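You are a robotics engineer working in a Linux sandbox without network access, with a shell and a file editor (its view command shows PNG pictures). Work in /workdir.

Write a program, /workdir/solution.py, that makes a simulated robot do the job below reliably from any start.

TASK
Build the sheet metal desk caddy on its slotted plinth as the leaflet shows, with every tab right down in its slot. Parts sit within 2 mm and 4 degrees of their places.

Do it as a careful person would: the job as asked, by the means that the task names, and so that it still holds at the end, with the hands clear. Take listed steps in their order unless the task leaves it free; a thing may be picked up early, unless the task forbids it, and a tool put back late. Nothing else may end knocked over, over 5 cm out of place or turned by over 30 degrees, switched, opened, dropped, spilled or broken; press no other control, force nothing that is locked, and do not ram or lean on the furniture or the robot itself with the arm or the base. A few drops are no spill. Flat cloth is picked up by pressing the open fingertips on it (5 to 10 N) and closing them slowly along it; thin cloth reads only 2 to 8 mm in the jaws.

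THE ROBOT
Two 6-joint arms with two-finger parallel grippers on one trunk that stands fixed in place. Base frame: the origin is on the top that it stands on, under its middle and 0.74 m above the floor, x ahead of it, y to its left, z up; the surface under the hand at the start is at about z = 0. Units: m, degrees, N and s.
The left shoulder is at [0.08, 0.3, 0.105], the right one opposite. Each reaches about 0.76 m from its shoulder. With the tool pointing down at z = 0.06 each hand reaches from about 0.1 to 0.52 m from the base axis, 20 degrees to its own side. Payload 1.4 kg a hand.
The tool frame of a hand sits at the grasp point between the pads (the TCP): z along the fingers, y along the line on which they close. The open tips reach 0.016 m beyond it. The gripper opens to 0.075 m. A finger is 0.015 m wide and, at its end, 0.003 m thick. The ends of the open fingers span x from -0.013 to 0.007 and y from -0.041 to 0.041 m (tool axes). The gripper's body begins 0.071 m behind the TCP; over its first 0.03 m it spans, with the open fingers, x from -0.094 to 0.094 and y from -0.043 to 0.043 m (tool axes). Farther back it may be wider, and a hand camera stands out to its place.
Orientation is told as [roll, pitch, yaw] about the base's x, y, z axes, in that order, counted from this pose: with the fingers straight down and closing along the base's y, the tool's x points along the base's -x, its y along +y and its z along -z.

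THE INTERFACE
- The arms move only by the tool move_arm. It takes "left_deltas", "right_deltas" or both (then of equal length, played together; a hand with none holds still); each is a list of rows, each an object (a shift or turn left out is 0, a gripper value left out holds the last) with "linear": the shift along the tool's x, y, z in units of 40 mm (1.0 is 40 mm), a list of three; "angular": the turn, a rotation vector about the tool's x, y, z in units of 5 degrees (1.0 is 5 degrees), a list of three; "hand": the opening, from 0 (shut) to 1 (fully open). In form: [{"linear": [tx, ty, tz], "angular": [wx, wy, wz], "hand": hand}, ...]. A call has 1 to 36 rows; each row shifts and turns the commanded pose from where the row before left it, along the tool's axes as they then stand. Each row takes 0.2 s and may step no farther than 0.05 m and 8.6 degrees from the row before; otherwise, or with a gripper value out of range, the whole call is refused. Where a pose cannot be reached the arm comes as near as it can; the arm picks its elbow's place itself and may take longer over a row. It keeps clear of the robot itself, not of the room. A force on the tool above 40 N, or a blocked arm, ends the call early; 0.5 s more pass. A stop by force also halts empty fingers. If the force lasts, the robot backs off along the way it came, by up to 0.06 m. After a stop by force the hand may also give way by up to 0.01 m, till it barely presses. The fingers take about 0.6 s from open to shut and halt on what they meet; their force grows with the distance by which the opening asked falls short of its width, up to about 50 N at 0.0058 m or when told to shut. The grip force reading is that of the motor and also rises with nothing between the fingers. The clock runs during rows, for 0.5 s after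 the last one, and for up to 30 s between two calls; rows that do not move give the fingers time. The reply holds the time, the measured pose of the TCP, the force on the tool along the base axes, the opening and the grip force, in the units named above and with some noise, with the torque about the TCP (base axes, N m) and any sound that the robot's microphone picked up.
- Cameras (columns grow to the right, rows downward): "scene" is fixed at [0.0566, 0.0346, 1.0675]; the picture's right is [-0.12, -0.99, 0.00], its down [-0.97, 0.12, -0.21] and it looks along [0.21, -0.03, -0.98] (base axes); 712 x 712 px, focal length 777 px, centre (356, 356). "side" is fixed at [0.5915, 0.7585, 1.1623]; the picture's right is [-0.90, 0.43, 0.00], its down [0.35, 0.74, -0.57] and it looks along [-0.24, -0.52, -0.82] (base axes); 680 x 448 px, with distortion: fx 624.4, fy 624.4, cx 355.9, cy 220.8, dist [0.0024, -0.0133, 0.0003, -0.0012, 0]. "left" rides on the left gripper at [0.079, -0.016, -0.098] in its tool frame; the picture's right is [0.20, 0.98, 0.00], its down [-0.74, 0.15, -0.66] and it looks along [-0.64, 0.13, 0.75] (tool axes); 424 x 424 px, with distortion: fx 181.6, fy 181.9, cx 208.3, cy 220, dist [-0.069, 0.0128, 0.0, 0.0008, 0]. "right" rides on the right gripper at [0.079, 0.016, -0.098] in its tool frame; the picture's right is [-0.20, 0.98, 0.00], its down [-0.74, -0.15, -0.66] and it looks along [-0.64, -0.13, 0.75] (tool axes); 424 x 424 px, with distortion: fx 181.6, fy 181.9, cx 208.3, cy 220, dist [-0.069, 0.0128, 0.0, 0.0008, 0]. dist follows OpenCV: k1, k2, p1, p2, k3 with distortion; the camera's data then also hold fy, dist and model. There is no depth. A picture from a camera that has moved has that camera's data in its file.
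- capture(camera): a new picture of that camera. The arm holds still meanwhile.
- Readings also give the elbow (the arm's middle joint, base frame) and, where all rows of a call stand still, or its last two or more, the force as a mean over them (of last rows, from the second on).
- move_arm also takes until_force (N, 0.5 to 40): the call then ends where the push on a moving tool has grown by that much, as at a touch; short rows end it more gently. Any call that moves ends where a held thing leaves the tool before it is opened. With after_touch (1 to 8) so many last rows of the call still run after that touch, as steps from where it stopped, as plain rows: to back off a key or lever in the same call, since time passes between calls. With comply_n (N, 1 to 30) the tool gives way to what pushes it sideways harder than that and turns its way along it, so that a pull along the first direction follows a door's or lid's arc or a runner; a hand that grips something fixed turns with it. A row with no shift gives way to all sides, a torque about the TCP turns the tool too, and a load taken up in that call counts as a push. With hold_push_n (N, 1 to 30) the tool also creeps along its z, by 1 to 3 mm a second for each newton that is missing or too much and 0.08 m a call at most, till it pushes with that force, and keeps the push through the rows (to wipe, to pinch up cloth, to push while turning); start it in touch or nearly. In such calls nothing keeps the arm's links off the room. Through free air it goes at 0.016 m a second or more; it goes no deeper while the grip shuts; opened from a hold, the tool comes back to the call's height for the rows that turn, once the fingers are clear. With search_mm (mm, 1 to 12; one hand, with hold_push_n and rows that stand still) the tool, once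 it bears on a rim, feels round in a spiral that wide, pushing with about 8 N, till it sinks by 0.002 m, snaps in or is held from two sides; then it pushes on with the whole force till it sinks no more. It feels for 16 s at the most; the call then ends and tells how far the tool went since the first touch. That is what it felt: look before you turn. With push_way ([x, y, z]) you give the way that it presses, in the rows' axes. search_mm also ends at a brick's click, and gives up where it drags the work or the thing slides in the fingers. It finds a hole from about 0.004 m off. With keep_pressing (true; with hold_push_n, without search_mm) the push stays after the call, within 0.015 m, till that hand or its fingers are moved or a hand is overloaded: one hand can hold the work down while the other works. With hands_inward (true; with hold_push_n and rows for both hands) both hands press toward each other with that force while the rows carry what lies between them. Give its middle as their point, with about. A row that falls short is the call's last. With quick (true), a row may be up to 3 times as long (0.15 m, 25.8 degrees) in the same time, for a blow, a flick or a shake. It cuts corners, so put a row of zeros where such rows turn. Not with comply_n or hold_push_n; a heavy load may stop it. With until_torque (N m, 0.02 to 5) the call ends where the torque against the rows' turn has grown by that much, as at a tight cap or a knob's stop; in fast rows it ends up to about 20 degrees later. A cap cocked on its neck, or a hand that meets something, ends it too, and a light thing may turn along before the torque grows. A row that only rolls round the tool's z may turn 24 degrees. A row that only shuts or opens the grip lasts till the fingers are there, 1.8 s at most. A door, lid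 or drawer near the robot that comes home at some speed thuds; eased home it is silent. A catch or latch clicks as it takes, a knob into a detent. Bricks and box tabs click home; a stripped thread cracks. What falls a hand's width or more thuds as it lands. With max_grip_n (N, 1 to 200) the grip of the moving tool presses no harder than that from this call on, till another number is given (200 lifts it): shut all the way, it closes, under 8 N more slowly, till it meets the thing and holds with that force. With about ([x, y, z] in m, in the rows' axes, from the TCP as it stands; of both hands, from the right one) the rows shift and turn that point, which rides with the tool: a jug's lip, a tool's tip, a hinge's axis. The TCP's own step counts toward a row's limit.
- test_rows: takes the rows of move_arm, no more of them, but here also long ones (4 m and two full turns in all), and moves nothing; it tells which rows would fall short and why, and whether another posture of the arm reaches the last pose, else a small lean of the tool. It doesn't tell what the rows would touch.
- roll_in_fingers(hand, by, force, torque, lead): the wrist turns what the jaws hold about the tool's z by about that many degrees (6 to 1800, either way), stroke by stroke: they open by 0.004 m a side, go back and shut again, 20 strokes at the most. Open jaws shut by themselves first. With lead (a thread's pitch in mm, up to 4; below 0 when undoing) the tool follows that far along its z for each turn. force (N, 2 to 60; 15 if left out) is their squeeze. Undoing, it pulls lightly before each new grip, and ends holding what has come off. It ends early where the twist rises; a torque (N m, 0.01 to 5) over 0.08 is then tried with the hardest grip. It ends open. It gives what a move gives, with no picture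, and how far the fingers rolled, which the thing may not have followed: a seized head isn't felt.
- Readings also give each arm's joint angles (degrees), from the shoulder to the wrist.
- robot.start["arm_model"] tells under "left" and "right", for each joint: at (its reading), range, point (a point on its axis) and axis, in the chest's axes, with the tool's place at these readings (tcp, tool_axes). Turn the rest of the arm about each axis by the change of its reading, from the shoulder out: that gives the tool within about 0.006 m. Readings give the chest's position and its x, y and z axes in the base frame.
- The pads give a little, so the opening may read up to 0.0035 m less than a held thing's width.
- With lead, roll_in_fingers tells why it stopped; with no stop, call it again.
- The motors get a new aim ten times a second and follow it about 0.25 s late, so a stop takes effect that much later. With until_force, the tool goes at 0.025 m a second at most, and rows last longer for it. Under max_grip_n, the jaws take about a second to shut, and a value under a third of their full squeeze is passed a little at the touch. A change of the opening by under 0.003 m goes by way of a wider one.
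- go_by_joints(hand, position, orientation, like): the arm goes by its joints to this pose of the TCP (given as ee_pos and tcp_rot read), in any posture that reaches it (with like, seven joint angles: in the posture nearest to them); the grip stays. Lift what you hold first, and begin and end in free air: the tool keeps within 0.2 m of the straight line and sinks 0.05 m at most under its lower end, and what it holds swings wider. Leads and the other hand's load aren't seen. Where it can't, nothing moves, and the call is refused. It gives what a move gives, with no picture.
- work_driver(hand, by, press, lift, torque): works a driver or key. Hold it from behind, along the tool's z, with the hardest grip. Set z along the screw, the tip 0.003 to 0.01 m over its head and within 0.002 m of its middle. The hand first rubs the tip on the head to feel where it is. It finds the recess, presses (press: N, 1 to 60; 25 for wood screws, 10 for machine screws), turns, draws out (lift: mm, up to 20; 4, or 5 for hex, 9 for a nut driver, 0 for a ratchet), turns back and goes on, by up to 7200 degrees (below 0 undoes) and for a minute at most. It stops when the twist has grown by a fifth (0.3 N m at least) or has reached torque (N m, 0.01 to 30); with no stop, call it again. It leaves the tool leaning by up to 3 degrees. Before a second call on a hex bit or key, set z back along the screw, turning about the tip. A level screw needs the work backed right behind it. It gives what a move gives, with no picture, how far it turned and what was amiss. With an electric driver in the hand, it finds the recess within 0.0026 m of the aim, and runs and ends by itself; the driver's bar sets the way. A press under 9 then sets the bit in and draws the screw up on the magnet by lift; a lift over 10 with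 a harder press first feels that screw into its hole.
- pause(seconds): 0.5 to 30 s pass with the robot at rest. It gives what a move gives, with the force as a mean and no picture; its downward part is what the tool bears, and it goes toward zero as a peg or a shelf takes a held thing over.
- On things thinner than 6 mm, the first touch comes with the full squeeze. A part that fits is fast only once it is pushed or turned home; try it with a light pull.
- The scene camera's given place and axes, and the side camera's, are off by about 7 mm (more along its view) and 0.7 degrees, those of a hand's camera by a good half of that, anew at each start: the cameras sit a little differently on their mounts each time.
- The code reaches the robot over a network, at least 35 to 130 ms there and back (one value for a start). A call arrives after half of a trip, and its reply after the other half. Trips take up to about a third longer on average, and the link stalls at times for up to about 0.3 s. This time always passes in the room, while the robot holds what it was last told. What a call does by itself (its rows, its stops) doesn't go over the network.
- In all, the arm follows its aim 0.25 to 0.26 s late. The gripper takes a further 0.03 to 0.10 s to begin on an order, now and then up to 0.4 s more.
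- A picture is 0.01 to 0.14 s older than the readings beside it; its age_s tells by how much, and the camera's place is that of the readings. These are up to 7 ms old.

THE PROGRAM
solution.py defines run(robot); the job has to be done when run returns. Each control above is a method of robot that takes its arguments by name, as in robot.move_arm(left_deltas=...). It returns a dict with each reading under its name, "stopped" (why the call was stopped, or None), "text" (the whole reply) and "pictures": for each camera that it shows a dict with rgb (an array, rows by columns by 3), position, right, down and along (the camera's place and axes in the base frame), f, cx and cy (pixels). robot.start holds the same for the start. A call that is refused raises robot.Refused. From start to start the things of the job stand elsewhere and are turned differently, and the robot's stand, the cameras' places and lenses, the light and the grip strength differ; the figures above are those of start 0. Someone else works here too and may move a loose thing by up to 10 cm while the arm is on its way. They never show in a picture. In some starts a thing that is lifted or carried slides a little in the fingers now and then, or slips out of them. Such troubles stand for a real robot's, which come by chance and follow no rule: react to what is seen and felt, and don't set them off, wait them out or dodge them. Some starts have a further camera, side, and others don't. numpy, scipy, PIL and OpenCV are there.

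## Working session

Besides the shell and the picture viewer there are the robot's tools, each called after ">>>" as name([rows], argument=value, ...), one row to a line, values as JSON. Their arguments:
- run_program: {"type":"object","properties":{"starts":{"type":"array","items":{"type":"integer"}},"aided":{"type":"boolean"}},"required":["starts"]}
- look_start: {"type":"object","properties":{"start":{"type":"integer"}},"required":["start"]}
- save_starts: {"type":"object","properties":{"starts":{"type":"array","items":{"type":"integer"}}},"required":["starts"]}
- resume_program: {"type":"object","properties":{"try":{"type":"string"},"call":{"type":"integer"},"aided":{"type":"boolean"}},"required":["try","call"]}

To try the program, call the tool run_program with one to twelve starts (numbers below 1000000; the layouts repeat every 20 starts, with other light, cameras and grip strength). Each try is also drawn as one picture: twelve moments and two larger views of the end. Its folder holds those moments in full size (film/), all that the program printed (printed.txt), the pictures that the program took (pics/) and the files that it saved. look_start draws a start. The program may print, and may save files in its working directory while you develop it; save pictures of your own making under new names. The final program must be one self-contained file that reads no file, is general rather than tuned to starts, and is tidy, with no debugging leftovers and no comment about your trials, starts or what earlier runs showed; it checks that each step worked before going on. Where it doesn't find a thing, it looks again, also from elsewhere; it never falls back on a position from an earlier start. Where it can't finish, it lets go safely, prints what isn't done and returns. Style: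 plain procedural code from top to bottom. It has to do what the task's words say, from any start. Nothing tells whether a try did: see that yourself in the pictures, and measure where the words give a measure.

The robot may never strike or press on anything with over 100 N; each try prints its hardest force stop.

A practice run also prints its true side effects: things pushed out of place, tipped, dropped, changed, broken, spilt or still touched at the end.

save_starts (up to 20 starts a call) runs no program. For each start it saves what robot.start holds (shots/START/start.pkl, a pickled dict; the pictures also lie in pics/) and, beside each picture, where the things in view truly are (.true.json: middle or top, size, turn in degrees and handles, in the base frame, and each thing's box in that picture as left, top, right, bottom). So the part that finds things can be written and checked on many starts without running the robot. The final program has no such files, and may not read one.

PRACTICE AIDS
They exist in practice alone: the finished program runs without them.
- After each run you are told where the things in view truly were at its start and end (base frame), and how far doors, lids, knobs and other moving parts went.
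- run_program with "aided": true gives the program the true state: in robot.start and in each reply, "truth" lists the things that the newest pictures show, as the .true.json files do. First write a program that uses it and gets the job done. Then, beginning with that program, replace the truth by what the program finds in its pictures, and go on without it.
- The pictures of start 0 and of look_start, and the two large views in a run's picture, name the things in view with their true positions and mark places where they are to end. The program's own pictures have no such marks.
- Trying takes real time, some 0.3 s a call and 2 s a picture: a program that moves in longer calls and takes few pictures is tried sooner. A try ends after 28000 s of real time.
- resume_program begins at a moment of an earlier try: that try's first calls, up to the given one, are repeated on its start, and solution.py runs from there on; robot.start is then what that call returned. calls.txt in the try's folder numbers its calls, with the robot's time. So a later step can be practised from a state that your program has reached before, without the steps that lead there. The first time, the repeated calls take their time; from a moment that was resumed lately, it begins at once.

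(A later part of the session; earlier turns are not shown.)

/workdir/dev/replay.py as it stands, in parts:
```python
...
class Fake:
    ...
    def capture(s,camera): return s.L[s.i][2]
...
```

View /workdir/v/a.png

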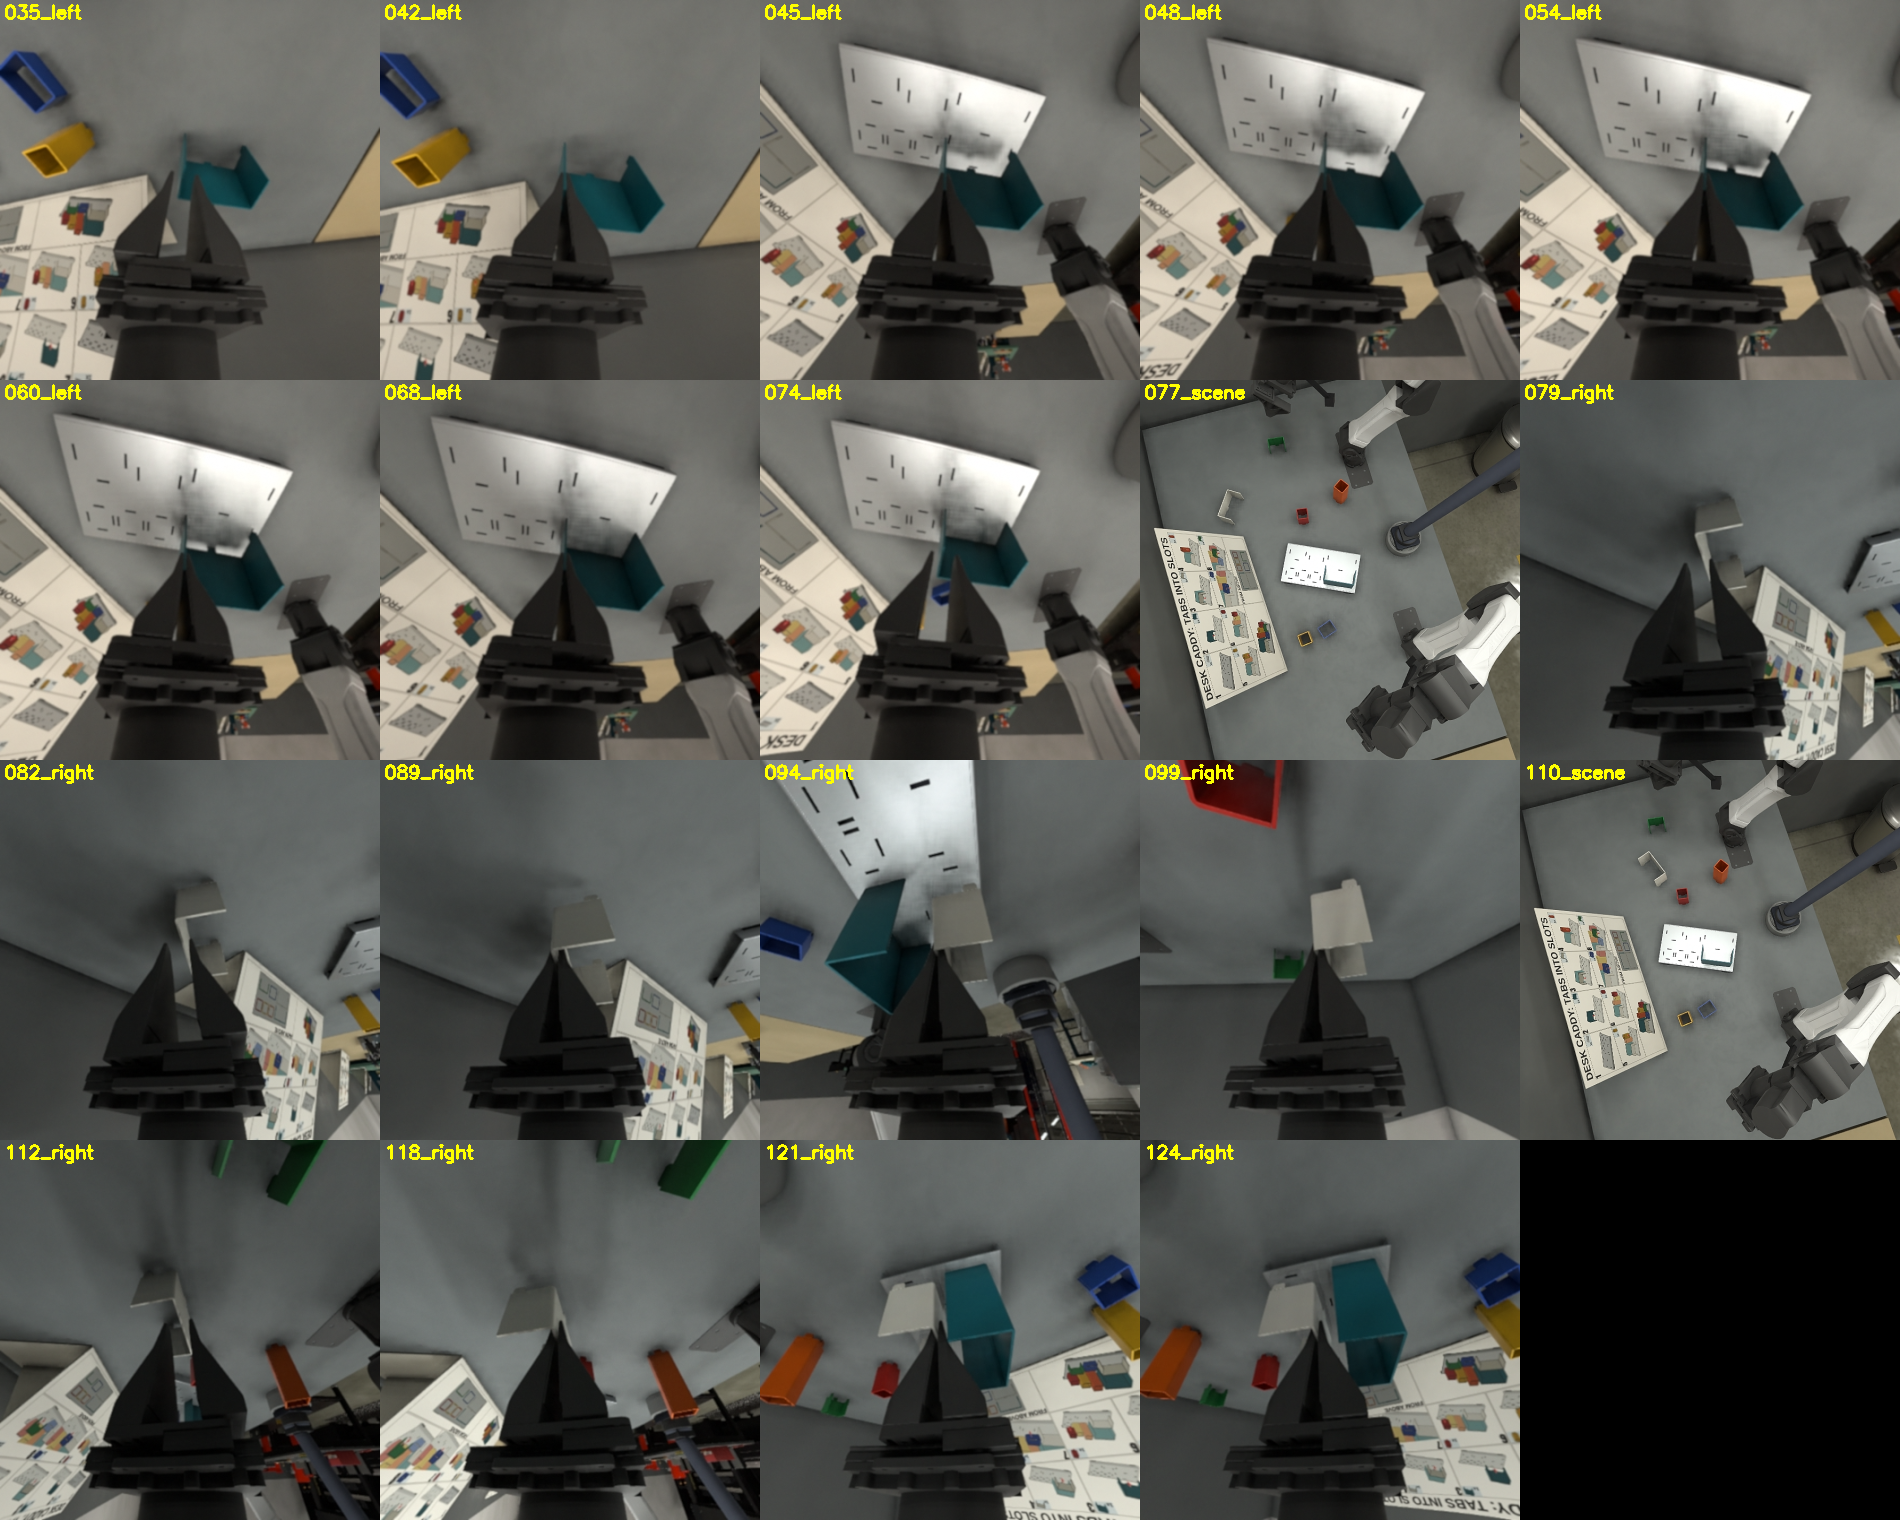

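```bash
cd /workdir; cat src/g_move.py
```

```text
# ---------------------------------------------------------------- moving

EMPTY = 0.45 * MM


class Setback(Exception):
    """A step didn't work, but may with another try."""


class Stuck(Exception):
    """The job can't go on."""


def take_readings(job, reply):
    for hand in HANDS:
        arm = job[hand]
        arm["q"] = joints_for(arm["base"], read_tool(reply, hand)) + arm["offsets"]
        arm["opening"] = reply[hand + "_grip_width"]
        arm["force"] = np.array(reply[hand + "_ft_force"])
    job["reply"] = reply
    return reply["stopped"]


def tool_of(arm):
    return tool_at(arm["base"], arm["q"])


def held_by(job, hand):
    return job["held"] if job["held"] and job["held"]["hand"] == hand else None


def send(job, hand, rows, **options):
    """Plays rows and watches the hand's load; gives why they were stopped, or None."""
    stopped = None
    for start in range(0, len(rows), 36):
        stopped = take_readings(job, job["robot"].move_arm(**{hand + "_deltas": rows[start:start + 36]}, **options))
        if stopped:
            print("DEV stopped", stopped)
            take_readings(job, job["robot"].pause(seconds=0.5))
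            break
    held = held_by(job, hand)
    if held and job[hand]["opening"] < max(EMPTY, held["width"] - 8 * MM):
        print("DEV slipped at", tool_of(job[hand])[:3, 3], job["reply"]["clock"])
        job["held"] = None
        job["upset"].add(held["name"])
        rise(job, hand, 0.04)
        raise Setback("it slipped out of the fingers")
    return stopped


def play(job, hand, route, pace=0.03, opening=None, **options):
    """Moves an arm through these postures, slowly near each of them; gives why it stopped short, or None."""
    if np.isnan(route).any():
        return "out of reach"
    arm = job[hand]
    path = [arm["q"]]
    for goal in route:
        start, marks = path[-1], [1e-9]
        length = 8 * lengths(arm, np.linspace(start, goal, 9)).max()
        while len(marks) == 1 or marks[-1] < length:
            marks.append(marks[-1] + min(pace, 0.012 + 0.4 * min(marks[-1], length - marks[-1])))
        path += [start + (goal - start) * mark / marks[-1] for mark in marks[1:]]
    poses = tool_at(arm["base"], np.array(path) - arm["offsets"])
    steps = [untwist(inv(a) @ b) for a, b in zip(poses, poses[1:])]
    rows = [{"linear": (step[:3] / 0.04).tolist(), "angular": (step[3:] / (5 * DEG)).tolist()} for step in steps]
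    if opening is not None:
        rows[0]["hand"] = float(min(opening / FULL_OPENING, 1))
    return send(job, hand, rows, **options)


def rise(job, hand, step, **options):
    """Moves a hand straight up, or down, if its arm can."""
    return play(job, hand, [leaned_out(job[hand], shift(z=step) @ tool_of(job[hand]), -1 * DEG)], **options)


def set_jaws(job, hand, opening):
    send(job, hand, [{"hand": float(min(opening / FULL_OPENING, 1))}, {}, {}])


def short_of(arm, q):
    """How far an arm's tool is from where it would be in this posture."""
    return apart(tool_of(arm), tool_at(arm["base"], q))


def travel(job, hand, goal, opening=None):
    """Takes an arm through free air to a posture; tells whether it got there."""
    arm, held = job[hand], held_by(job, hand)
    load = held and (MODEL[held["name"]]["hull"], inv(held["grasp"]))
    route = find_route(arm, arm["q"], goal, max(arm["opening"], opening or 0), surroundings(job, hand), load)
    if route is None:
        print("DEV no route", hand, np.degrees(goal).round())
        return False
    stopped = play(job, hand, route, opening=opening)
    print("DEV travel", hand, len(route), dev(untwist(inv(tool_at(arm["base"], goal)) @ tool_of(arm))))
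    return not stopped and short_of(arm, goal) < 0.02


def park(job, hand):
    """Draws an arm back out of the scene camera's way; tells whether it got there."""
    goal = PARK + [(22 if hand == "left" else -15) * DEG, 0, 0, 0, 0, 0]
    return np.abs(job[hand]["q"] - goal).max() < 10 * DEG or travel(job, hand, goal)


def park_both(job):
    for hand in HANDS:
        park(job, hand)


def other_hand(hand):
    return HANDS[1 - HANDS.index(hand)]


# ---------------------------------------------------------------- looking

def look(job, camera):
    """A new picture, with its camera's true pose, the solids in front of it and the pixels to disregard."""
    view = make_view(job["robot"].capture(camera=camera)["pictures"][camera])
    if camera in HANDS:
        arm = job[camera]
        view["joints"] = joints_for(arm["base"], view["pose"] @ inv(arm["nominal"]))
        view["pose"] = tool_at(arm["base"], view["joints"] + arm["offsets"]) @ arm["mount"]
    else:
        view["pose"] = job["scene fix"] @ view["pose"]
    return with_robot(job, view, camera)


def with_robot(job, view, camera):
    solids, balls = [*FITTINGS], []
    for hand in HANDS:
        arm = job[hand]
        if hand == camera:
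            solids += list(apply(view["pose"] @ inv(arm["mount"]), hand_solids(arm["opening"])[:7]))
        else:
            solids += list(apply(tool_of(arm), hand_solids(arm["opening"])))
            balls += list(np.c_[arm_balls(arm["base"], arm["q"])])
    return dict(view, camera=camera, robot=shade(view, solids, balls),
                screens=planes_of(apply(inv(view["pose"]), np.array(solids[len(FITTINGS):]))))


def hidden_from(job, view):
    """The pixels in which no part is to be looked for."""
    return view["robot"] | shade(view, [] if job["leaflet"] is None else apply(job["leaflet"], LEAFLET))


def paint_for(job, view, name):
    """The maps of a part's paint; where the plinth glares so that it passes for the pale paint, it is left out."""
    hue, hidden = MODEL[name]["hue"], hidden_from(job, view)
    maps, plinth = paint_seen(view, hue, hidden), shade(view, [apply(job["pose"][PLINTH], MODEL[PLINTH]["hull"])])
    if hue is None and maps[0][plinth].sum() > 0.3 * maps[1][plinth].sum():
        return paint_seen(view, hue, hidden | plinth)
    return maps


def in_clear_view(view, hidden, points):
    """Which of these points show well enough for a part to be recognised there."""
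    eye = view["pose"][:3, 3]
    seen = apply(inv(view["pose"]), points)
    pixels = project(view, seen)
    columns, rows = np.clip(pixels.round().astype(int), 0, np.array(hidden.shape[::-1]) - 1).T
    return (in_picture(view, pixels, 8) & ~hidden[rows, columns] & (seen[:, 2] > 0.02)
            & (eye[2] > 0.55 * norm(points - eye)))


def lookouts(job, hand):
    """Postures high over the table that are free now, and the hand camera's poses in them."""
    arm, chance = job[hand], np.random.default_rng(0)
    bearing, radius, height, lean, roll = chance.uniform((-2, 0.12, 0.14, -0.5, -1.9), (2, 0.44, 0.2, 0.15, 1.9), (900, 5)).T
    T = turn(2, bearing) @ turn(1, lean) @ turn(0, chance.normal(0, 0.2, 900)) @ turn(2, roll) @ FINGERS_DOWN
    T[:, :3, 3] = np.c_[arm["base"][0] + radius * np.cos(bearing), arm["base"][1] + radius * np.sin(bearing), height]
    q = joints_for(arm["base"], T)
    q = q[reachable(arm, q, 6 * DEG)]
    q = q[clearance(arm, q, FULL_OPENING, dict(surroundings(job, hand), floor=TALLEST)) > 0.022]
    return q, tool_at(arm["base"], q) @ arm["mount"]


def in_sight(job, cameras, points):
    """For each hand camera's pose, which points neither the fingers nor the built parts would hide."""
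    x, y, z = np.moveaxis(apply(inv(cameras), points), -1, 0)
    solids = built_solids(job)[1:] if job["placed"] else NO_SOLIDS
    hidden = np.array([ray_hits(eye, points, solids, end=0.9) for eye in cameras[:, :3, 3]], bool).reshape(z.shape)
    return ((np.abs(x) < 0.9 * z) & (y > -0.95 * z) & (y < -0.1 * z) & ~hidden
            & (cameras[:, 2:3, 3] > 0.58 * np.sqrt(x * x + y * y + z * z)))


def next_view(job, hands, merit, visited):
    """A picture from the lookout of most merit that isn't among the visited ones; None if no hand gets to one."""
    choices = []
    for hand in hands:
        if not held_by(job, hand):
            q, cameras = lookouts(job, hand)
            choices += zip(merit(q, cameras), itertools.repeat(hand), q, cameras)
    choices = [choice for choice in choices if all(norm(choice[2] - q) > 1e-6 for q, _ in visited)]
    for _, hand, q, camera in sorted(choices, key=lambda choice: -choice[0])[:6]:
        visited.append((q, camera))
        if park(job, other_hand(hand)) and travel(job, hand, q, FULL_OPENING):
            return look(job, hand)
    return None


def close_views(job, points, count, hands=HANDS):
    """Up to so many pictures of these points from near by, each from another side and in another posture."""
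    middle, visited = points.mean(0), []

    def merit(q, cameras):
        sights = cameras[:, :3, 3] - middle
        novelty = [np.minimum(norm(q - old), 1.8) + 1.5 * np.minimum(norm(unit(sights) - unit(camera[:3, 3] - middle)), 0.6)
                   for old, camera in visited]
        return 4 * in_sight(job, cameras, points).mean(1) - 8 * norm(sights) + np.min(novelty or [0], 0)

    for _ in range(count):
        view = next_view(job, hands, merit, visited)
        if view is None:
            return
        yield view


def look_around(job):
    """Pictures of the table, the scene camera's and the hands' by turns, the least seen places first."""
    places = np.array(list(itertools.product(np.arange(-0.03, 0.62, 0.03), np.arange(-0.63, 0.64, 0.03), [0.03])))
    interest, visited = np.ones(len(places)), []
    for count in range(20):
        view = count % 2 and next_view(job, HANDS, lambda _, cameras: in_sight(job, cameras, places) @ interest, visited)
        view = view or look(job, "scene")
        yield view
        hidden = cv2.dilate(hidden_from(job, view).astype(np.uint8), np.ones((15, 15))) > 0
        interest *= np.where(in_clear_view(view, hidden, places), 0.15, 1)
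        if job["leaflet"] is not None:
            interest *= outside(planes_of(apply(job["leaflet"], LEAFLET)), places * [1, 1, 0.2]) > 0


# ---------------------------------------------------------------- knowing where things are

def settled(name, pose, eye):
    """A thing's pose as seen from eye, set level if it stands, and moved along the sight onto the table if that is near."""
    if name == PLINTH or stands(pose):
        pose = shift(*pose[:3, 3]) @ turn(2, yaw_of(pose))
    lowest, sight = apply(pose, MODEL[name]["blocks"].reshape(-1, 3))[:, 2].min(), unit(pose[:3, 3] - eye)
    # A flat sight tells the height well, so then it's rather the camera's own height that is off.
    way = sight * sight[2] + [0, 0, 0.3 * (1 - sight[2] ** 2) ** 4]
    return shift(*(-lowest * way / way[2])) @ pose if name == PLINTH or lowest < 6 * MM else pose


def loose_parts(job):
    return [name for name in DESIGN if name not in job["placed"] and not (job["held"] and job["held"]["name"] == name)]


def missing_parts(job):
    return [name for name in loose_parts(job) if name not in job["pose"]]


def record(job, name, pose):
    """Notes a loose part's pose, and that the room reaches at least so far."""
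    job["pose"][name] = pose
    job["sides"] = min(job["sides"][0], pose[1, 3] - 0.12), max(job["sides"][1], pose[1, 3] + 0.14)


def note_parts(job, view, names):
    """Brings the places of these loose parts up to date; gives the poses of those that show."""
    seen, from_afar = {}, view["camera"] == "scene"
    for name in names:
        model, maps, old = MODEL[name], paint_for(job, view, name), job["pose"].get(name)
        fit = old is not None and fit_part(view, model, maps, old)
        unmoved = fit and norm((view["pose"] @ fit["pose"] - old)[:3, 3]) < 0.025
        if not unmoved and name not in job["upset"]:
            fit = best_of([fit, find_standing(view, model, maps)])
        print("DEV note", name, view["camera"], "old" if unmoved else "new", fit and "%.2f %.2f" % (fit["quality"] - 0.4 * fit["share"], fit["share"]), fit and (view["pose"] @ fit["pose"])[:3, 3].round(4))
        if fit:
            seen[name] = view["pose"] @ fit["pose"]
            if not (unmoved and from_afar):
                record(job, name, settled(name, seen[name], view["pose"][:3, 3]))
        elif from_afar and old is not None and in_clear_view(view, maps[1] == 0, apply(old, model["cloud"])).mean() > 0.8:
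            del job["pose"][name]
    return seen


def is_borne(job, name, pose):
    """Whether a part at this pose rests on the table or on something else."""
    points = apply(pose, MODEL[name]["cloud"])
    others = np.concatenate([apply(place, MODEL[other]["cloud"]) for other, place in job["pose"].items()])
    return points[:, 2].min() < 22 * MM or cdist(points, others).min() < 22 * MM


def inspect(job, view, name, spot):
    """Looks from several sides at a patch of a part's paint, where it may stand or lie."""
    print("DEV inspect", name, spot.round(3))
    views = [view]
    for view in close_views(job, spot + block(-40, 40, -40, 40, -15, 30), 4):
        views.append(view)
        if note_parts(job, view, [name]):
            return
        pose = find_lying(views, MODEL[name], [paint_for(job, v, name) for v in views], spot) if len(views) > 2 else None
        if pose is not None and is_borne(job, name, pose):
            record(job, name, settled(name, pose, pose[:3, 3] + [0, 0, 1]))
            print("DEV lies", job["pose"][name][:3, 3].round(4), job["pose"][name][2, :3].round(2), apply(job["pose"][name], MODEL[name]["middle"]).round(4))
            break
    job["upset"].discard(name)


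def assembly_of(job):
    return [(MODEL[PLINTH], SAME)] + [(MODEL[name], inv(job["pose"][PLINTH]) @ job["pose"][name]) for name in job["placed"]]


def move_assembly(job, view, fit):
    """Puts the plinth, with the parts that are in it, where a fit has it."""
    plinth = settled(PLINTH, view["pose"] @ fit["pose"], view["pose"][:3, 3])
    for name in job["placed"]:
        job["pose"][name] = plinth @ inv(job["pose"][PLINTH]) @ job["pose"][name]
    job["pose"][PLINTH] = plinth


def find_assembly(job, view):
    """The plinth's fit, wherever it stands in a picture, by its slots and the parts in it; or None."""
    members = assembly_of(job)
    fits = [fit_body(view, members, guess, spread(10, 3), view["screens"], (2, 1.5, 1.2)) for guess in plinth_guesses(view)]
    for name, (model, place) in zip(job["placed"][:4], members[1:]):
        part = find_standing(view, model, paint_for(job, view, name), PLINTH_TOP)
        fits += [fit_body(view, members, part["pose"] @ alike @ inv(place), spread(10, 3), view["screens"])
                 for alike in (model["alike"] if part else [])]
    print("DEV assembly", [(fit["count"], round(float(fit["share"]), 2)) for fit in fits])
    fits = [fit for fit in fits if fit["count"] >= 70 and (fit["share"] > 0.7 or not job["placed"])
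            and tilt_of(view["pose"] @ fit["pose"]) < 15 * DEG]
    return max(fits, key=lambda fit: fit["count"], default=None)


def locate_plinth(job):
    """Searches for the plinth, and for the leaflet too while that is unknown."""
    for view in look_around(job):
        if job["leaflet"] is None:
            job["leaflet"] = find_leaflet(view, view["robot"])
        fit = find_assembly(job, view)
        if fit:
            job["upset"].discard(PLINTH)
            return move_assembly(job, view, fit)
    raise Stuck("the plinth is nowhere to be seen")


def locate_parts(job):
    """Looks where the loose parts are now, and searches for any whose place is unknown."""
    for name in job["upset"].intersection(loose_parts(job)):
        job["pose"].pop(name, None)
    tried = {name: [] for name in DESIGN}
    for count, view in enumerate(look_around(job)):
        note_parts(job, view, loose_parts(job) if view["camera"] == "scene" else missing_parts(job))
        for name in missing_parts(job):
            for score, spot in likely_spots(view, MODEL[name], paint_for(job, view, name))[:2]:
                # Patches that match the part poorly wait until most of the table has been seen.
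                worthy = score > (0.91 if count < 5 else 0.5) and all(norm(spot - old) > 0.04 for old in tried[name])
                print("DEV spot", name, "%.2f" % score, spot.round(3))
                if worthy and name not in job["pose"]:
                    tried[name].append(spot)
                    inspect(job, view, name, spot)
        if not missing_parts(job):
            break


def take_stock(job):
    """Draws the arms back and brings the places of the things up to date."""
    park_both(job)
    job["floor"] = TALLEST
    try:
        if PLINTH in job["upset"]:
            locate_plinth(job)
        locate_parts(job)
        park_both(job)
    finally:
        job["floor"] = 0.0


def calibrate(job):
    """Finds how far the joints truly stand from their readings, from views of the plinth."""
    sightings = []
    for hand in HANDS:
        for view in close_views(job, apply(job["pose"][PLINTH], MODEL[PLINTH]["hull"][1::2] * 0.8), 7, [hand]):
            fit = find_assembly(job, view)
            print("DEV calib", hand, np.degrees(view["joints"]).round(), fit and fit["count"])
            if fit and fit["count"] > 100:
                sightings.append((hand, view["joints"], fit["pose"]))
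            if sum(sighting[0] == hand for sighting in sightings) == 3:
                break
        park(job, hand)
    if not sightings:
        raise Stuck("the hand cameras don't see the plinth")

    def misses(v):
        plinth = shift(v[12], v[13], PLINTH_TOP) @ turn(2, v[14])
        rows = [v[:12] / np.tile([1.5, 0.6, 0.6, 2.5, 1.5, 3.5], 2) / DEG / 2]
        for hand, q, seen in sightings:
            camera = tool_at(job[hand]["base"], q + v[:12].reshape(2, 6)[HANDS.index(hand)]) @ job[hand]["mount"]
            rows.append(untwist(inv(plinth) @ camera @ seen) / np.repeat([1.5 * MM, 0.4 * DEG], 3) / 2)
        return np.concatenate(rows)

    v = np.r_[np.zeros(12), job["pose"][PLINTH][:2, 3], yaw_of(job["pose"][PLINTH])]
    for loss in ("soft_l1", "cauchy"):
        v = least_squares(misses, v, loss=loss, x_scale=0.01).x
    print("DEV offsets", np.degrees(v[:12]).round(1), v[12:14].round(4), np.degrees(v[14]).round(1), "worst", np.abs(misses(v)[12:]).reshape(-1, 6).max(1).round(1))
    for hand, offsets in zip(HANDS, v[:12].reshape(2, 6)):
        job[hand]["offsets"] = offsets
    take_readings(job, job["reply"])
    job["pose"][PLINTH] = shift(v[12], v[13], PLINTH_TOP) @ turn(2, v[14])


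def set_out(robot):
    """The job's state, as far as the start tells it; upset holds the things that may have been knocked about."""
    job = {"robot": robot, "pose": {}, "placed": [], "held": None, "failed": {name: [] for name in DESIGN},
           "upset": set(), "leaflet": None, "sides": (-0.5, 0.52), "floor": TALLEST, "scene fix": SAME}
    for hand in HANDS:
        view = make_view(robot.start["pictures"][hand])
        nominal = inv(read_tool(robot.start, hand)) @ view["pose"]
        mount, share = find_mount(view, nominal, robot.start[hand + "_grip_width"])
        job[hand] = dict(base=SHOULDER[hand], offsets=np.zeros(6), lens=view, nominal=nominal,
                         mount=mount if share > 0.5 else nominal)
    take_readings(job, robot.start)
    return job


def survey(job):
    """Raises the arms, finds the leaflet and the plinth, and brings arms and cameras into one frame."""
    view = with_robot(job, make_view(job["robot"].start["pictures"]["scene"]), "scene")
    job["leaflet"] = find_leaflet(view, view["robot"])
    for hand in HANDS:
        play(job, hand, [leaned_out(job[hand], shift(-0.06, 0, 0.035) @ tool_of(job[hand]))])
        park(job, hand)
    locate_plinth(job)
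    calibrate(job)
    view = look(job, "scene")
    fit = find_assembly(job, view)
    if fit:
        seen, plinth = view["pose"] @ fit["pose"], job["pose"][PLINTH]
        job["scene fix"] = shift(*plinth[:3, 3]) @ turn(2, yaw_of(plinth) - yaw_of(seen)) @ shift(*-seen[:3, 3])
        view = with_robot(job, dict(view, pose=job["scene fix"] @ view["pose"]), "scene")
        leaflet = find_leaflet(view, view["robot"])
        job["leaflet"] = job["leaflet"] if leaflet is None else leaflet
```

```bash
cd /workdir; cat src/e_room.py; cat src/f_plan.py
```

```text
# ---------------------------------------------------------------- keeping clear of things

ROOMY = 30 * MM
# While a part's place is unknown it may stand anywhere, so the hands keep above this height.
TALLEST = 100 * MM


def slack(arm, q):
    """How far true joint angles (..., 6), and their readings too, are from the ends of their ranges."""
    return np.minimum(q - LOW - np.maximum(arm["offsets"], 0), HIGH - q + np.minimum(arm["offsets"], 0))


def reachable(arm, q, margin=3 * DEG):
    return (slack(arm, q) > margin).all(-1)


def leaned_out(arm, T, margin=3 * DEG):
    """Joint angles for tool poses (..., 4, 4), the tool leaning outward as far as the wrist needs it; NaN if that won't do."""
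    q = np.full(T.shape[:-2] + (6,), np.nan)
    for leans in ([0], range(2, 14, 2), range(14, 50, 3)):
        wanted = T[np.isnan(q[..., 0])]
        bearing = turn(2, np.arctan2(wanted[:, 1, 3] - arm["base"][1], wanted[:, 0, 3] - arm["base"][0]))
        poses = bearing @ turn(1, -np.array(leans)[:, None] * DEG) @ np.swapaxes(bearing, 1, 2) @ wanted
        poses[..., :3, 3] = wanted[:, :3, 3]
        tries = joints_for(arm["base"], poses)
        fine = reachable(arm, tries, margin)
        q[np.isnan(q[..., 0])] = np.where(fine.any(0)[:, None], tries[fine.argmax(0), np.arange(len(wanted))], np.nan)
    return q


def raised(T, rises):
    """Poses (..., 4, 4) at each of these heights over themselves (..., n, 4, 4)."""
    poses = np.repeat(T[..., None, :, :], len(rises), -3)
    poses[..., 2, 3] += rises
    return poses


def hand_solids(opening):
    return np.concatenate([fingers(opening), HAND_BODY])


def surroundings(job, hand, without=()):
    """What an arm has to keep clear of: balls (centre and radius), solids and the walls' places."""
    balls = [np.c_[apply(pose, MODEL[name]["cloud"]),
                   np.full(len(MODEL[name]["cloud"]), 1 * MM if name in job["placed"] or name == PLINTH else 4 * MM)]
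             for name, pose in job["pose"].items() if name not in without]
    solids = list(FITTINGS)
    if PLINTH in job["pose"]:
        solids.append(apply(job["pose"][PLINTH], MODEL[PLINTH]["hull"]))
    if job["leaflet"] is not None:
        solids += list(apply(job["leaflet"], LEAFLET))
        rim = np.concatenate([np.linspace(LEAFLET[0][a], LEAFLET[0][b], 30) for a, b in ((0, 1), (1, 3), (2, 3))])
        balls.append(np.c_[apply(job["leaflet"], rim), np.zeros(len(rim))])
    other = job["right" if hand == "left" else "left"]
    q = other["q"]
    balls.append(np.c_[arm_balls(other["base"], q)] + [0, 0, 0, 0.01])
    corners = apply(tool_at(other["base"], q), hand_solids(FULL_OPENING).reshape(-1, 3))
    balls.append(np.c_[corners, np.full(len(corners), 0.025)])
    balls.append(np.array([[0, 0, z, 0.03] for z in np.arange(0.1, 0.6, 0.025)]))
    return dict(balls=np.concatenate(balls), planes=planes_of(np.array(solids)), sides=job["sides"], floor=job["floor"])


def outside(planes, points):
    """How far points (n, 3) lie outside the nearest of these solids."""
    flat = planes.transpose(1, 0, 2).reshape(-1, 4)
    return (flat[:, :3] @ points.T + flat[:, 3:]).reshape(6, len(planes), len(points)).max(0).min(0)


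def ball_gaps(poses, solids, balls):
    """For each pose, how far solids given in its frame are from the balls (p, 4) or (n, p, 4), up to ROOMY."""
    local = (balls[..., :3] - poses[:, None, :3, 3]) @ poses[:, :3, :3]
    radii = np.broadcast_to(balls[..., 3], local.shape[:2])
    beyond = np.maximum(solids.min((0, 1)) - local, local - solids.max((0, 1)))
    near = np.nonzero(np.maximum(np.maximum(beyond[..., 0], beyond[..., 1]), beyond[..., 2]) < ROOMY + radii)
    gaps = np.full(len(poses), ROOMY)
    np.minimum.at(gaps, near[0], outside(planes_of(solids), local[near]) - radii[near])
    return gaps


def within(balls, points, distance):
    """The balls that come so near to the box around these points."""
    points = points.reshape(-1, 3)
    return balls[np.maximum(points.min(0) - balls[:, :3], balls[:, :3] - points.max(0)).max(1) < distance + balls[:, 3]]


def clearance(arm, q, opening, room, load=None):
    """The least gap to the room for each of these postures (n, 6); a load is a hull and its poses in the tool's frame."""
    T = tool_at(arm["base"], q)
    centres, radii = arm_balls(arm["base"], q)
    own = np.concatenate([centres[:, :5], np.broadcast_to(radii[:5, None] - 14 * MM, (len(q), 5, 1))], -1)
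    points, sizes, gaps = [centres[:, 3:]], [radii[3:]], []
    for poses, solids in [(T, hand_solids(opening))] + ([(T @ load[1], load[0][None])] if load else []):
        points.append(apply(poses, solids.reshape(-1, 3)))
        sizes.append(np.zeros(8 * len(solids)))
        gaps += [ball_gaps(poses, solids, within(room["balls"], points[-1], ROOMY)), ball_gaps(poses, solids, own)]
    tall = within(room["balls"], centres[:, 2:], 0.06 + ROOMY)
    links = (cdist(centres[:, 2:].reshape(-1, 3), tall[:, :3]) - tall[:, 3]).min(1, initial=1)
    points, sizes = np.concatenate(points, 1), np.concatenate(sizes)
    walls = np.min([points[..., 2] - room["floor"], 0.72 - points[..., 0], points[..., 0] + 0.25,
                    points[..., 1] - room["sides"][0], room["sides"][1] - points[..., 1],
                    outside(room["planes"], points.reshape(-1, 3)).reshape(len(q), -1)], 0)
    return np.min(gaps + [(links.reshape(len(q), -1) - radii[2:]).min(1), (walls - sizes).min(1)], 0)


def apart(A, B):
    """How far apart tool poses are, a turn counting as at a lever of 0.25 m."""
    cosine = ((A[..., :3, :3] * B[..., :3, :3]).sum((-1, -2)) - 1) / 2
    return np.maximum(norm(A[..., :3, 3] - B[..., :3, 3]), 0.25 * np.arccos(np.clip(cosine, -1, 1)))


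def lengths(arm, q):
    """How far the tool goes from each posture to the next."""
    T = tool_at(arm["base"], q)
    return apart(T[1:], T[:-1])


def filled(arm, route, pace):
    """A route's postures with others between them, no farther apart than pace."""
    path = [route[0]]
    for a, b in zip(route, route[1:]):
        count = int(np.ceil(8 * lengths(arm, np.linspace(a, b, 9)).max() / pace))
        path += list(np.linspace(a, b, max(count, 1) + 1)[1:])


def waypoints(arm, start, goal, count):
    """Postures that a route may pass: its ends, those over them, some strewn between them and some drawn back."""
    chance = np.random.default_rng(count)
    rises = np.array([0.01, 0.02, 0.035, 0.05, 0.075, 0.1, 0.13])
    climbs = [leaned_out(arm, raised(tool_at(arm["base"], q), rises)) for q in (start, goal)]
    between = start + np.clip(chance.uniform(-0.3, 1.3, (count, 2)), 0, 1)[:, [0, 0, 0, 0, 0, 1]] * (goal - start)
    T = tool_at(arm["base"], between)
    T[:, :2, 3] += chance.normal(0, 0.1, (count, 2)) * chance.random((count, 1))
    T[:, 2, 3] += 0.15 * chance.random(count) ** 2
    drawn = between[:count // 4].copy()
    drawn[:, 0] *= chance.uniform(0, 1.5, len(drawn)).clip(0, 1)
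    drawn[:, 1:5] = PARK[1:5] + chance.uniform((-10, -30, -40, -20), (30, 0, 10, 20), (len(drawn), 4)) * DEG
    q = np.vstack([*climbs, leaned_out(arm, T), drawn])
    return np.vstack([start, goal, q[reachable(arm, q)]])


def find_route(arm, start, goal, opening, room, load=None):
    """Postures that lead from start to goal through free air, with a load kept low; or None."""
    if np.isnan(goal).any():
        return None
    ends = tool_at(arm["base"], np.array([start, goal]))
    at_ends = clearance(arm, np.array([start, goal]), opening, room, load) - 1.5 * MM

    def tightness(q):
        gaps = clearance(arm, q, opening, room, load)
        away = apart(tool_at(arm["base"], q)[:, None], ends)
        least, wanted = (np.minimum((at_ends + slope * away).min(1), most)
                         for slope, most in ((0.05, 7 * MM), (0.25, ROOMY - (10 if load else 3) * MM)))
        return np.where(gaps < least, np.inf, np.maximum(wanted - gaps, 0) ** 2 / (8 * MM) ** 2)

    for count in (0, 200, 500):
        q = waypoints(arm, start, goal, count)
        tight = tightness(q)
        q, tight = q[np.isfinite(tight)], tight[np.isfinite(tight)]
        T = tool_at(arm["base"], q)
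        spans, squares = cdist(*[q * [1, 1, 1, 0.6, 0.6, 0.35]] * 2), cdist(T[:, :3, 3], T[:, :3, 3]) ** 2 + 1e-9
        heights = apply(T @ load[1], load[0])[..., 2].min(1) if load else np.zeros(len(q))
        plain = 0.1 + spans * (1 + np.maximum(heights[:, None], heights) / 0.07)
        costs, checked, doubt = plain + np.maximum(tight[:, None], tight), np.zeros(spans.shape, bool), 0 * spans
        for _ in range(20 + count // 3):
            total, before = dijkstra(costs + doubt * ~checked, indices=1, return_predecessors=True)
            if not np.isfinite(total[0]) or (count == 0 and total[0] > 1.3 * plain[0, 1] + 0.4):
                break
            route = [0]
            while route[-1] != 1:
                route.append(before[route[-1]])
            legs = [(a, b) for a, b in zip(route, route[1:]) if not checked[a, b]]
            if not legs:
                return q[route[1:]]
            for a, b in legs:
                path = filled(arm, q[[a, b]], 0.012)
                tight = tightness(path)
                checked[a, b] = checked[b, a] = True
                costs[a, b] = costs[b, a] = plain[a, b] + tight.max()
                # Other legs that pass near its worst place are likely to be as bad.
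                worst = tool_at(arm["base"], np.median(path[tight == tight.max()], 0))[:3, 3]
                off = norm(T[:, :3, 3] - worst) ** 2
                share = np.clip((off[:, None] - off + squares) / (2 * squares), 0, 1)
                passing = off[:, None] + share * (off - off[:, None] - (1 - share) * squares)
                doubt += 0.4 * min(tight.max(), 1) * (np.exp(-passing / 0.035 ** 2) + 0.02 * spans ** 2)
    return None


# ---------------------------------------------------------------- choosing grasps and places

LIFT = 20 * MM
SPARE = 8 * MM
LOOSE = 2.5 * MM
REGRASP = 3.0
NUDGE = 45 * MM


@functools.cache
def grasps_of(name):
    """Ways to hold a part, across it or by a wall: the tool's poses in its frame, the widths and their awkwardness."""
    model = MODEL[name]
    w, d, h = model["size"]
    ex, ey, up = np.eye(3)
    holds = [(share * length * along, n, width, 2 * abs(share) + 1.5 * (abs(share) > 0.4))
             for n, width, along, length in ((ex, w, ey, d), (ey, d, ex, w)) if width <= 50
             for share in ((-0.47, 0.47) if model["open"] and n[1] else (-0.27, 0, 0.27))]
    pinches = []
    for a, b, n in model["walls"]:
        for share in (-0.28, -0.13, 0, 0.28) if model["open"] and n[0] else (-0.28, 0, 0.28):
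            point = (a + b) / 2 + share * (b - a) - n
            holds.append((point, n, 2, 0.3 + norm(point) / 50))
            if model["open"] and n[1] and share and h <= 50:
                pinches += [(point + h / 2 * up, up, h, -n, lean, 2.5) for lean in np.arange(-60, 61, 15)]
    depth = min(12, h / 2 - 3)
    ways = [(lean, h - depth, 0) for lean in np.arange(-90, 91, 7.5)]
    ways += [(lean, h - 0.55 * depth, 0.6) for lean in np.arange(-60, 61, 7.5)]
    ways += [(side * lean, h / 2, 0) for side in (1, -1) for lean in np.arange(45, 136, 15)]
    ways += [(180 + side * lean, 0.55 * depth, 0.6) for side in (1, -1) for lean in (7.5, 22.5, 37.5, 45, 52.5, 67.5)]
    pinches += [(point + height * up, n, width, -up, lean, cost + shallow)
                for (point, n, width, cost), (lean, height, shallow) in itertools.product(holds, ways)]
    grasps = []
    for (point, n, width, inward, lean, cost), side in itertools.product(pinches, (1, -1)):
        y = side * n
        z = inward * np.cos(lean * DEG) + np.cross(inward, y) * np.sin(lean * DEG)
        grasps.append((frame(np.c_[np.cross(y, z), y, z], (point - 7 * z) * MM), width * MM,
                       cost + (min(abs(wrap(lean, 180)), 50) / 45) ** 2))
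    poses, widths, costs = map(np.array, zip(*grasps))
    own, free = np.c_[model["cloud"], np.full(len(model["cloud"]), 1 * MM)], np.ones(len(poses), bool)
    for width, gap in itertools.product(set(widths), (LOOSE + 2 * MM, SPARE)):
        free[widths == width] &= ball_gaps(poses[widths == width], hand_solids(width + 2 * gap), own) > 2 * MM
    return dict(poses=poses[free], widths=widths[free], costs=costs[free])


def seats(job, name):
    """The poses in which a part sits in its slots."""
    return job["pose"][PLINTH] @ MODEL[name]["seat"] @ MODEL[name]["alike"]


def staging(job, name, seat):
    """The pose beside its neighbours from which a part slides in over its slots."""
    aside = job["pose"][PLINTH][:3, :2] @ DESIGN[name]["aside"] * MM
    return shift(aside[0], aside[1], LIFT + 2 * MM) @ seat


def way_out(arm, T, margin=3 * DEG):
    """Postures from a grasp back to where the fingertips are clear of the part."""
    return leaned_out(arm, T[..., None, :, :] @ [shift(z=-back * MM) for back in (0, 9, 18, 27, 36)], margin)


def strain(arm, q):
    """How near postures (..., 6) come to the ends of the joints' ranges."""
    return np.exp(-slack(arm, q) / (5 * DEG)).sum(-1) + 0.5 * q[..., 4] ** 2


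def built_solids(job):
    """The face planes, in the base frame, of the plinth and the parts in it."""
    return np.concatenate([MODEL[name]["planes"] @ inv(job["pose"][name]) for name in [PLINTH] + job["placed"]])


def blindness(job, arm, name, seat, grasp, width):
    """The cost of seeing the plinth barely or flatly, or little of a part's lower rim and tabs as they stand on their slots."""
    model = MODEL[name]
    view, pose = dict(arm["lens"], pose=shift(z=TAB) @ seat @ grasp @ arm["mount"]), inv(grasp @ arm["mount"])
    hand = planes_of(apply(inv(arm["mount"]), hand_solids(width)[:7]))
    points, _, _, _, _ = visible_edges(view, model, pose, hand)
    points = points[points[:, 2] < 0.5 * MM]
    rim = (~ray_hits(inv(pose)[:3, 3], points, built_solids(job)[1:] @ shift(z=TAB) @ seat, grow=3 * MM)).sum()
    slots, _, _, _, _ = visible_edges(view, MODEL[PLINTH], inv(view["pose"]) @ job["pose"][PLINTH],
                                      np.concatenate([hand, model["planes"] @ inv(pose)]))
    steepness = np.arcsin(unit(inv(pose)[:3, 3] + [0, 0, TAB])[2])
    return 9 * (np.exp(-rim / 5) + np.exp(-len(slots) / (25 if job["placed"] else 35)) + np.exp(2 - steepness / (6 * DEG)))


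def shunned(job, name, tool):
    """The cost of a tool pose for being like those at which the work on this part went wrong."""
    return sum(5 * np.exp(-(apart(tool, tried) / 0.07) ** 2) for tried in job["failed"][name])


def access(job, hand, name, room, pose, grasps, width, seat, margin):
    """How awkward it is to take or leave a part at a pose with each of these grasps; infinite where it can't be done."""
    arm, T, costs = job[hand], pose @ grasps, np.full(len(grasps), np.inf)
    exact = joints_for(arm["base"], raised(T, np.array([0, TAB + 5 * MM if seat else 4 * MM])))
    aloft = leaned_out(arm, (staging(job, name, pose) if seat else shift(z=LIFT) @ pose) @ grasps, margin)
    q = way_out(arm, T, margin)
    some = np.nonzero(reachable(arm, exact, margin).all(1) & np.isfinite(q).all((1, 2)) & np.isfinite(aloft).all(1))[0]
    if not len(some):
        return costs
    gaps = np.min([clearance(arm, way[some].reshape(-1, 6), opening, room).reshape(len(some), -1).min(1)
                   for way, opening in ((q, width + 2 * LOOSE), (exact, width - 1 * MM))], 0)
    lifted = clearance(arm, aloft[some], width, room, (MODEL[name]["hull"], inv(grasps[some])) if seat else None)
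    for i, gap in zip(some, np.where(lifted > 1.5 * MM, gaps, 0)):
        if gap > 1.5 * MM:
            costs[i] = (strain(arm, exact[i]).max() + np.exp(-(gap - 2 * MM) / (5 * MM))
                        + (blindness(job, arm, name, pose, grasps[i], width) if seat else 0)
                        + shunned(job, name, T[i]))
    return costs


def rough_access(job, poses, grasps):
    """Like access, but by reach and the table alone, for each pose, hand and grasp."""
    costs = np.full((len(poses), 2, len(grasps["poses"])), np.inf, np.float32)
    for width in set(grasps["widths"]):
        some = np.nonzero(grasps["widths"] == width)[0]
        corners = apply(grasps["poses"][some], hand_solids(width + 2 * LOOSE).reshape(-1, 3))
        for level in np.unique(poses[:, 2].round(5), axis=0):
            s = np.nonzero((poses[:, 2].round(5) == level).all(1))[0]
            g = some[(corners @ level[:3]).min(1) + level[3] > 1.5 * MM]
            for h, hand in enumerate(HANDS):
                q = joints_for(job[hand]["base"], poses[s, None] @ grasps["poses"][g])
                costs[s[:, None], h, g] = np.where(reachable(job[hand], q, 1 * DEG), strain(job[hand], q), np.inf)
    return costs


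def free_spots(job, name, rests):
    """Poses, for each of these ways to lie, in which the part could be put down on the bare table, and their costs."""
    model, room = MODEL[name], surroundings(job, "left", [name])
    places = np.array(list(itertools.product(np.arange(0.08, 0.5, 0.015), np.arange(-0.45, 0.46, 0.015), [0.0])))
    low = room["balls"][room["balls"][:, 2] < 0.11]
    gaps = np.minimum(cdist(places[:, :2], low[:, :2]).min(1), outside(room["planes"], places + [0, 0, 5 * MM]))
    reach = cdist(places[:, :2], np.array(list(SHOULDER.values()))[:, :2])
    spots, costs = [], []
    for rest in rests:
        spare = gaps - norm(apply(rest, model["hull"])[:, :2]).max()
        merit = np.where((spare > 0.015) & (reach.min(1) > 0.17), np.minimum(spare, 0.06) - 0.1 * np.abs(places[:, 1]), -1)
        yaws = np.arange(0, 360 / (model["turns"] if tilt_of(rest) < 10 * DEG else 1), 22.5) * DEG
        for _ in range(24):
            best = merit.argmax()
            if merit[best] > -1:
                spots += list(shift(*places[best]) @ turn(2, yaws) @ rest)
                costs += [np.exp(-spare[best] / 0.03) + (tilt_of(rest) > 10 * DEG)] * len(yaws)
                merit[norm(places - places[best]) < 0.055 + 0.12 * abs(places[best, 1])] = -1
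    return np.array(spots).reshape(-1, 4, 4), REGRASP + np.array(costs)


def plan_part(job, name):
    """The next step toward a part's seat, by way of the table where no one grasp takes it there.

    Gives the hand, the grasp, its width, where the part goes and whether that is its seat; or None.
    """
    model, grasps, held = MODEL[name], grasps_of(name), job["held"]
    if held:
        grasps = {key: np.r_[grasps[key], [value]] for key, value in
                  (("poses", held["grasp"]), ("widths", held["width"]), ("costs", 0.0))}
    rooms = [surroundings(job, hand, [name]) for hand in HANDS]
    goals, last = seats(job, name), len(grasps["poses"]) - 1
    poses, fees = np.r_[[goals[0] if held else job["pose"][name]], goals], np.r_[np.inf, np.zeros(len(goals))]
    reach = rough_access(job, poses, grasps)
    checked, best = np.isinf(reach), (np.inf, None)
    for rests, good_enough in (([], 6), (model["rests"][:1], 14), (model["rests"][1:], np.inf)):
        spots, crowding = free_spots(job, name, rests)
        more = rough_access(job, spots, grasps) + 0.7
        poses, fees, reach, checked = np.r_[poses, spots], np.r_[fees, crowding], np.r_[reach, more], np.r_[checked, np.isinf(more)]
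        for _ in range(300):
            way, cost = cheapest_way(reach, fees, grasps["costs"], (HANDS.index(held["hand"]), last) if held else None)
            doubtful = [(s, h, g) for s, h, g in way if not checked[s, h, g]]
            if not doubtful:
                best = min(best, (cost, way), key=lambda choice: choice[0])
                break
            for s, h, g in doubtful:
                alike = np.nonzero(~checked[s, h] & (grasps["widths"] == grasps["widths"][g]))[0]
                alike = alike[np.argsort(apart(grasps["poses"][alike], grasps["poses"][g]))[:1 if held and g == last else 40]]
                reach[s, h, alike] = access(job, HANDS[h], name, rooms[h], poses[s], grasps["poses"][alike], grasps["widths"][g],
                                            fees[s] == 0, (1 if held and g == last else 3) * DEG)
                checked[s, h, alike] = True
        print("DEV stage", len(poses), _, best[0])
        if best[0] < good_enough:
            break
    if not best[1]:
        return None
    s, h, g = best[1][0 if held else 1]
    return dict(hand=HANDS[h], grasp=grasps["poses"][g], width=grasps["widths"][g], pose=poses[s], seat=fees[s] == 0, cost=best[0])


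def plan_nudge(job, name):
    """The hand and the postures for a push with the shut fingers that gets a part out of a tight place; or None."""
    points, choices = apply(job["pose"][name], MODEL[name]["cloud"]), []
    foot = np.r_[points.mean(0)[:2], points[:, 2].min() + 24 * MM]
    leans = np.concatenate([turn(axis, np.array([0, -15, 15, -30, 30, -45, 45]) * DEG) for axis in (0, 1)])[1:]
    attitudes = (turn(2, np.arange(0, 360, 22.5) * DEG)[:, None] @ leans @ FINGERS_DOWN).reshape(-1, 1, 4, 4)
    spots, crowding = free_spots(job, name, MODEL[name]["rests"][:1])
    for hand, heading in itertools.product(HANDS, turn(2, np.arange(0, 360, 15) * DEG)):
        arm, room = job[hand], surroundings(job, hand, [name])
        gaps = [min((cdist(moved, room["balls"][:, :3]) - room["balls"][:, 3]).min(), outside(room["planes"], moved).min())
                for moved in points + np.linspace(0, NUDGE, 5)[:, None, None] * heading[:3, 0]]
        along, aside, _ = ((points - foot) @ heading[:3, :3]).T
        back = along[np.abs(aside) < 15 * MM].min() - 15 * MM
        T = [shift(*foot) @ heading @ shift(x) for x in back + np.linspace(0, NUDGE + 8 * MM, 4)] @ attitudes
        q = joints_for(arm["base"], T)
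        some = np.nonzero(reachable(arm, q, 1 * DEG).all(1))[0]
        if len(some) and min(gaps) > min(gaps[0], 0) - 4 * MM:
            free = np.minimum(clearance(arm, q[some].reshape(-1, 6), 0.0, room).reshape(len(some), -1).min(1),
                              clearance(arm, q[some, 0], 0.0, surroundings(job, hand)) + 3 * MM)
            rest = (norm(spots[:, :2, 3] - foot[:2] - NUDGE * heading[:2, 0]) / 0.008 + 20 * crowding).min()
            choices += [(rest + strain(arm, q[i]).max() + 3 * np.exp(-gap / (5 * MM)) + shunned(job, name, T[i, 0]) / 3, hand, q[i])
                        for i, gap in zip(some, free) if gap > 2 * MM]
    return min(choices, key=lambda choice: choice[0])[1:] if choices else None


def cheapest_way(reach, fees, grasp_costs, holding):
    """The (pose, hand, grasp) of each taking and leaving between pose 0, or a hold, and a pose without a fee; and the cost."""
    onward, carrying = np.where(fees == 0, 0, np.inf), []
    for _ in range(4):
        some = np.nonzero(np.isfinite(onward))[0]
        totals = reach[some] + onward[some, None, None].astype(np.float32)
        carrying.append((totals.min(0), some, totals))
        onward = np.where(fees == 0, 0, fees + (reach + (carrying[-1][0] + grasp_costs).astype(np.float32)).min((1, 2)))
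    way, s, total = [], 0, None
    for to_go, some, totals in carrying[::-1]:
        if not way and holding:
            (h, g), total = holding, to_go[holding]
        else:
            costs = reach[s] + to_go + grasp_costs
            h, g = np.unravel_index(costs.argmin(), costs.shape)
            total = total or costs[h, g]
            way.append((s, h, g))
        s = some[totals[:, h, g].argmin()]
        way.append((s, h, g))
        if fees[s] == 0:
            break
    return (way, total) if np.isfinite(total) else ([], np.inf)
```

```bash
cd /workdir; cp solution.py /tmp/final_023.py; cat > solution.py <<'E'
def run(robot):
    s=robot.start
    print({k:v for k,v in s.items() if k.startswith('right') or k in('stopped','clock')})
    for cam in ('right','scene','side'):
        r=robot.capture(camera=cam)
    print([(t.get('name'),t.get('middle')) for t in r.get('truth',[])])
E
```

```text
(no output)
```

>>> resume_program(try="023_start71", call=73, aided=true)

```text
start 71: the program ran to its end; ended at 120 s after 3 calls; force stops 0; side effects: dc notes is still touched; picture: runs/024_start71/film.png
truly, at the start (base frame, m): slotted plinth middle [0.26, 0.015, 0.009], turned -26.0 degrees; tall letter pocket middle [0.41, 0.375, 0.047], turned -110.0 degrees; note pocket middle [0.468, -0.236, 0.029], turned -123.0 degrees; tall pen tube middle [0.141, -0.182, 0.049], turned 124.0 degrees; middle pen tube middle [0.357, 0.201, 0.039], turned 5.0 degrees; short pen tube middle [0.269, -0.148, 0.029], turned 81.0 degrees; clip well middle [0.293, 0.192, 0.016], turned 18.0 degrees; ticket pocket middle [0.285, -0.396, 0.023], turned 173.0 degrees; leaflet middle [0.542, 0.069, 0.133], turned -86.0 degrees
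truly, at the end (base frame, m): slotted plinth middle [0.26, 0.015, 0.009], turned -26.0 degrees; tall letter pocket middle [0.219, 0.064, 0.057], turned -26.0 degrees; note pocket middle [0.171, 0.014, 0.053], turned -30.0 degrees; tall pen tube middle [0.141, -0.182, 0.049], turned 124.0 degrees; middle pen tube middle [0.357, 0.201, 0.039], turned 5.0 degrees; short pen tube middle [0.269, -0.148, 0.029], turned 81.0 degrees; clip well middle [0.293, 0.192, 0.016], turned 18.0 degrees; ticket pocket middle [0.285, -0.396, 0.023], turned 173.0 degrees; leaflet middle [0.542, 0.069, 0.133], turned -86.0 degrees
{'stopped': None, 'clock': 119.5, 'right_ee_pos': [0.2067, 0.0058, 0.0936], 'right_tcp_rot': [5.4, -11.6, 147.2], 'right_ft_force': [-2.7, 1.4, 6.7], 'right_moment': [0.15, 0.51, -0.06], 'right_grip_width': 0.0012, 'right_grip_force': 57.2, 'right_joint angles': [65.6, 19.7, 0.0, 87.5, 76.5, 77.8, -82.5], 'right_elbow': [0.1073, -0.2037, 0.3535], "right joints allow a turn about the tool's z of": [210.0, -30.0]}
[('slotted plinth', None), ('tall letter pocket', None), ('note pocket', None), ('tall pen tube', None), ('middle pen tube', None), ('short pen tube', None), ('clip well', None), ('ticket pocket', None), ('leaflet', None)]
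```

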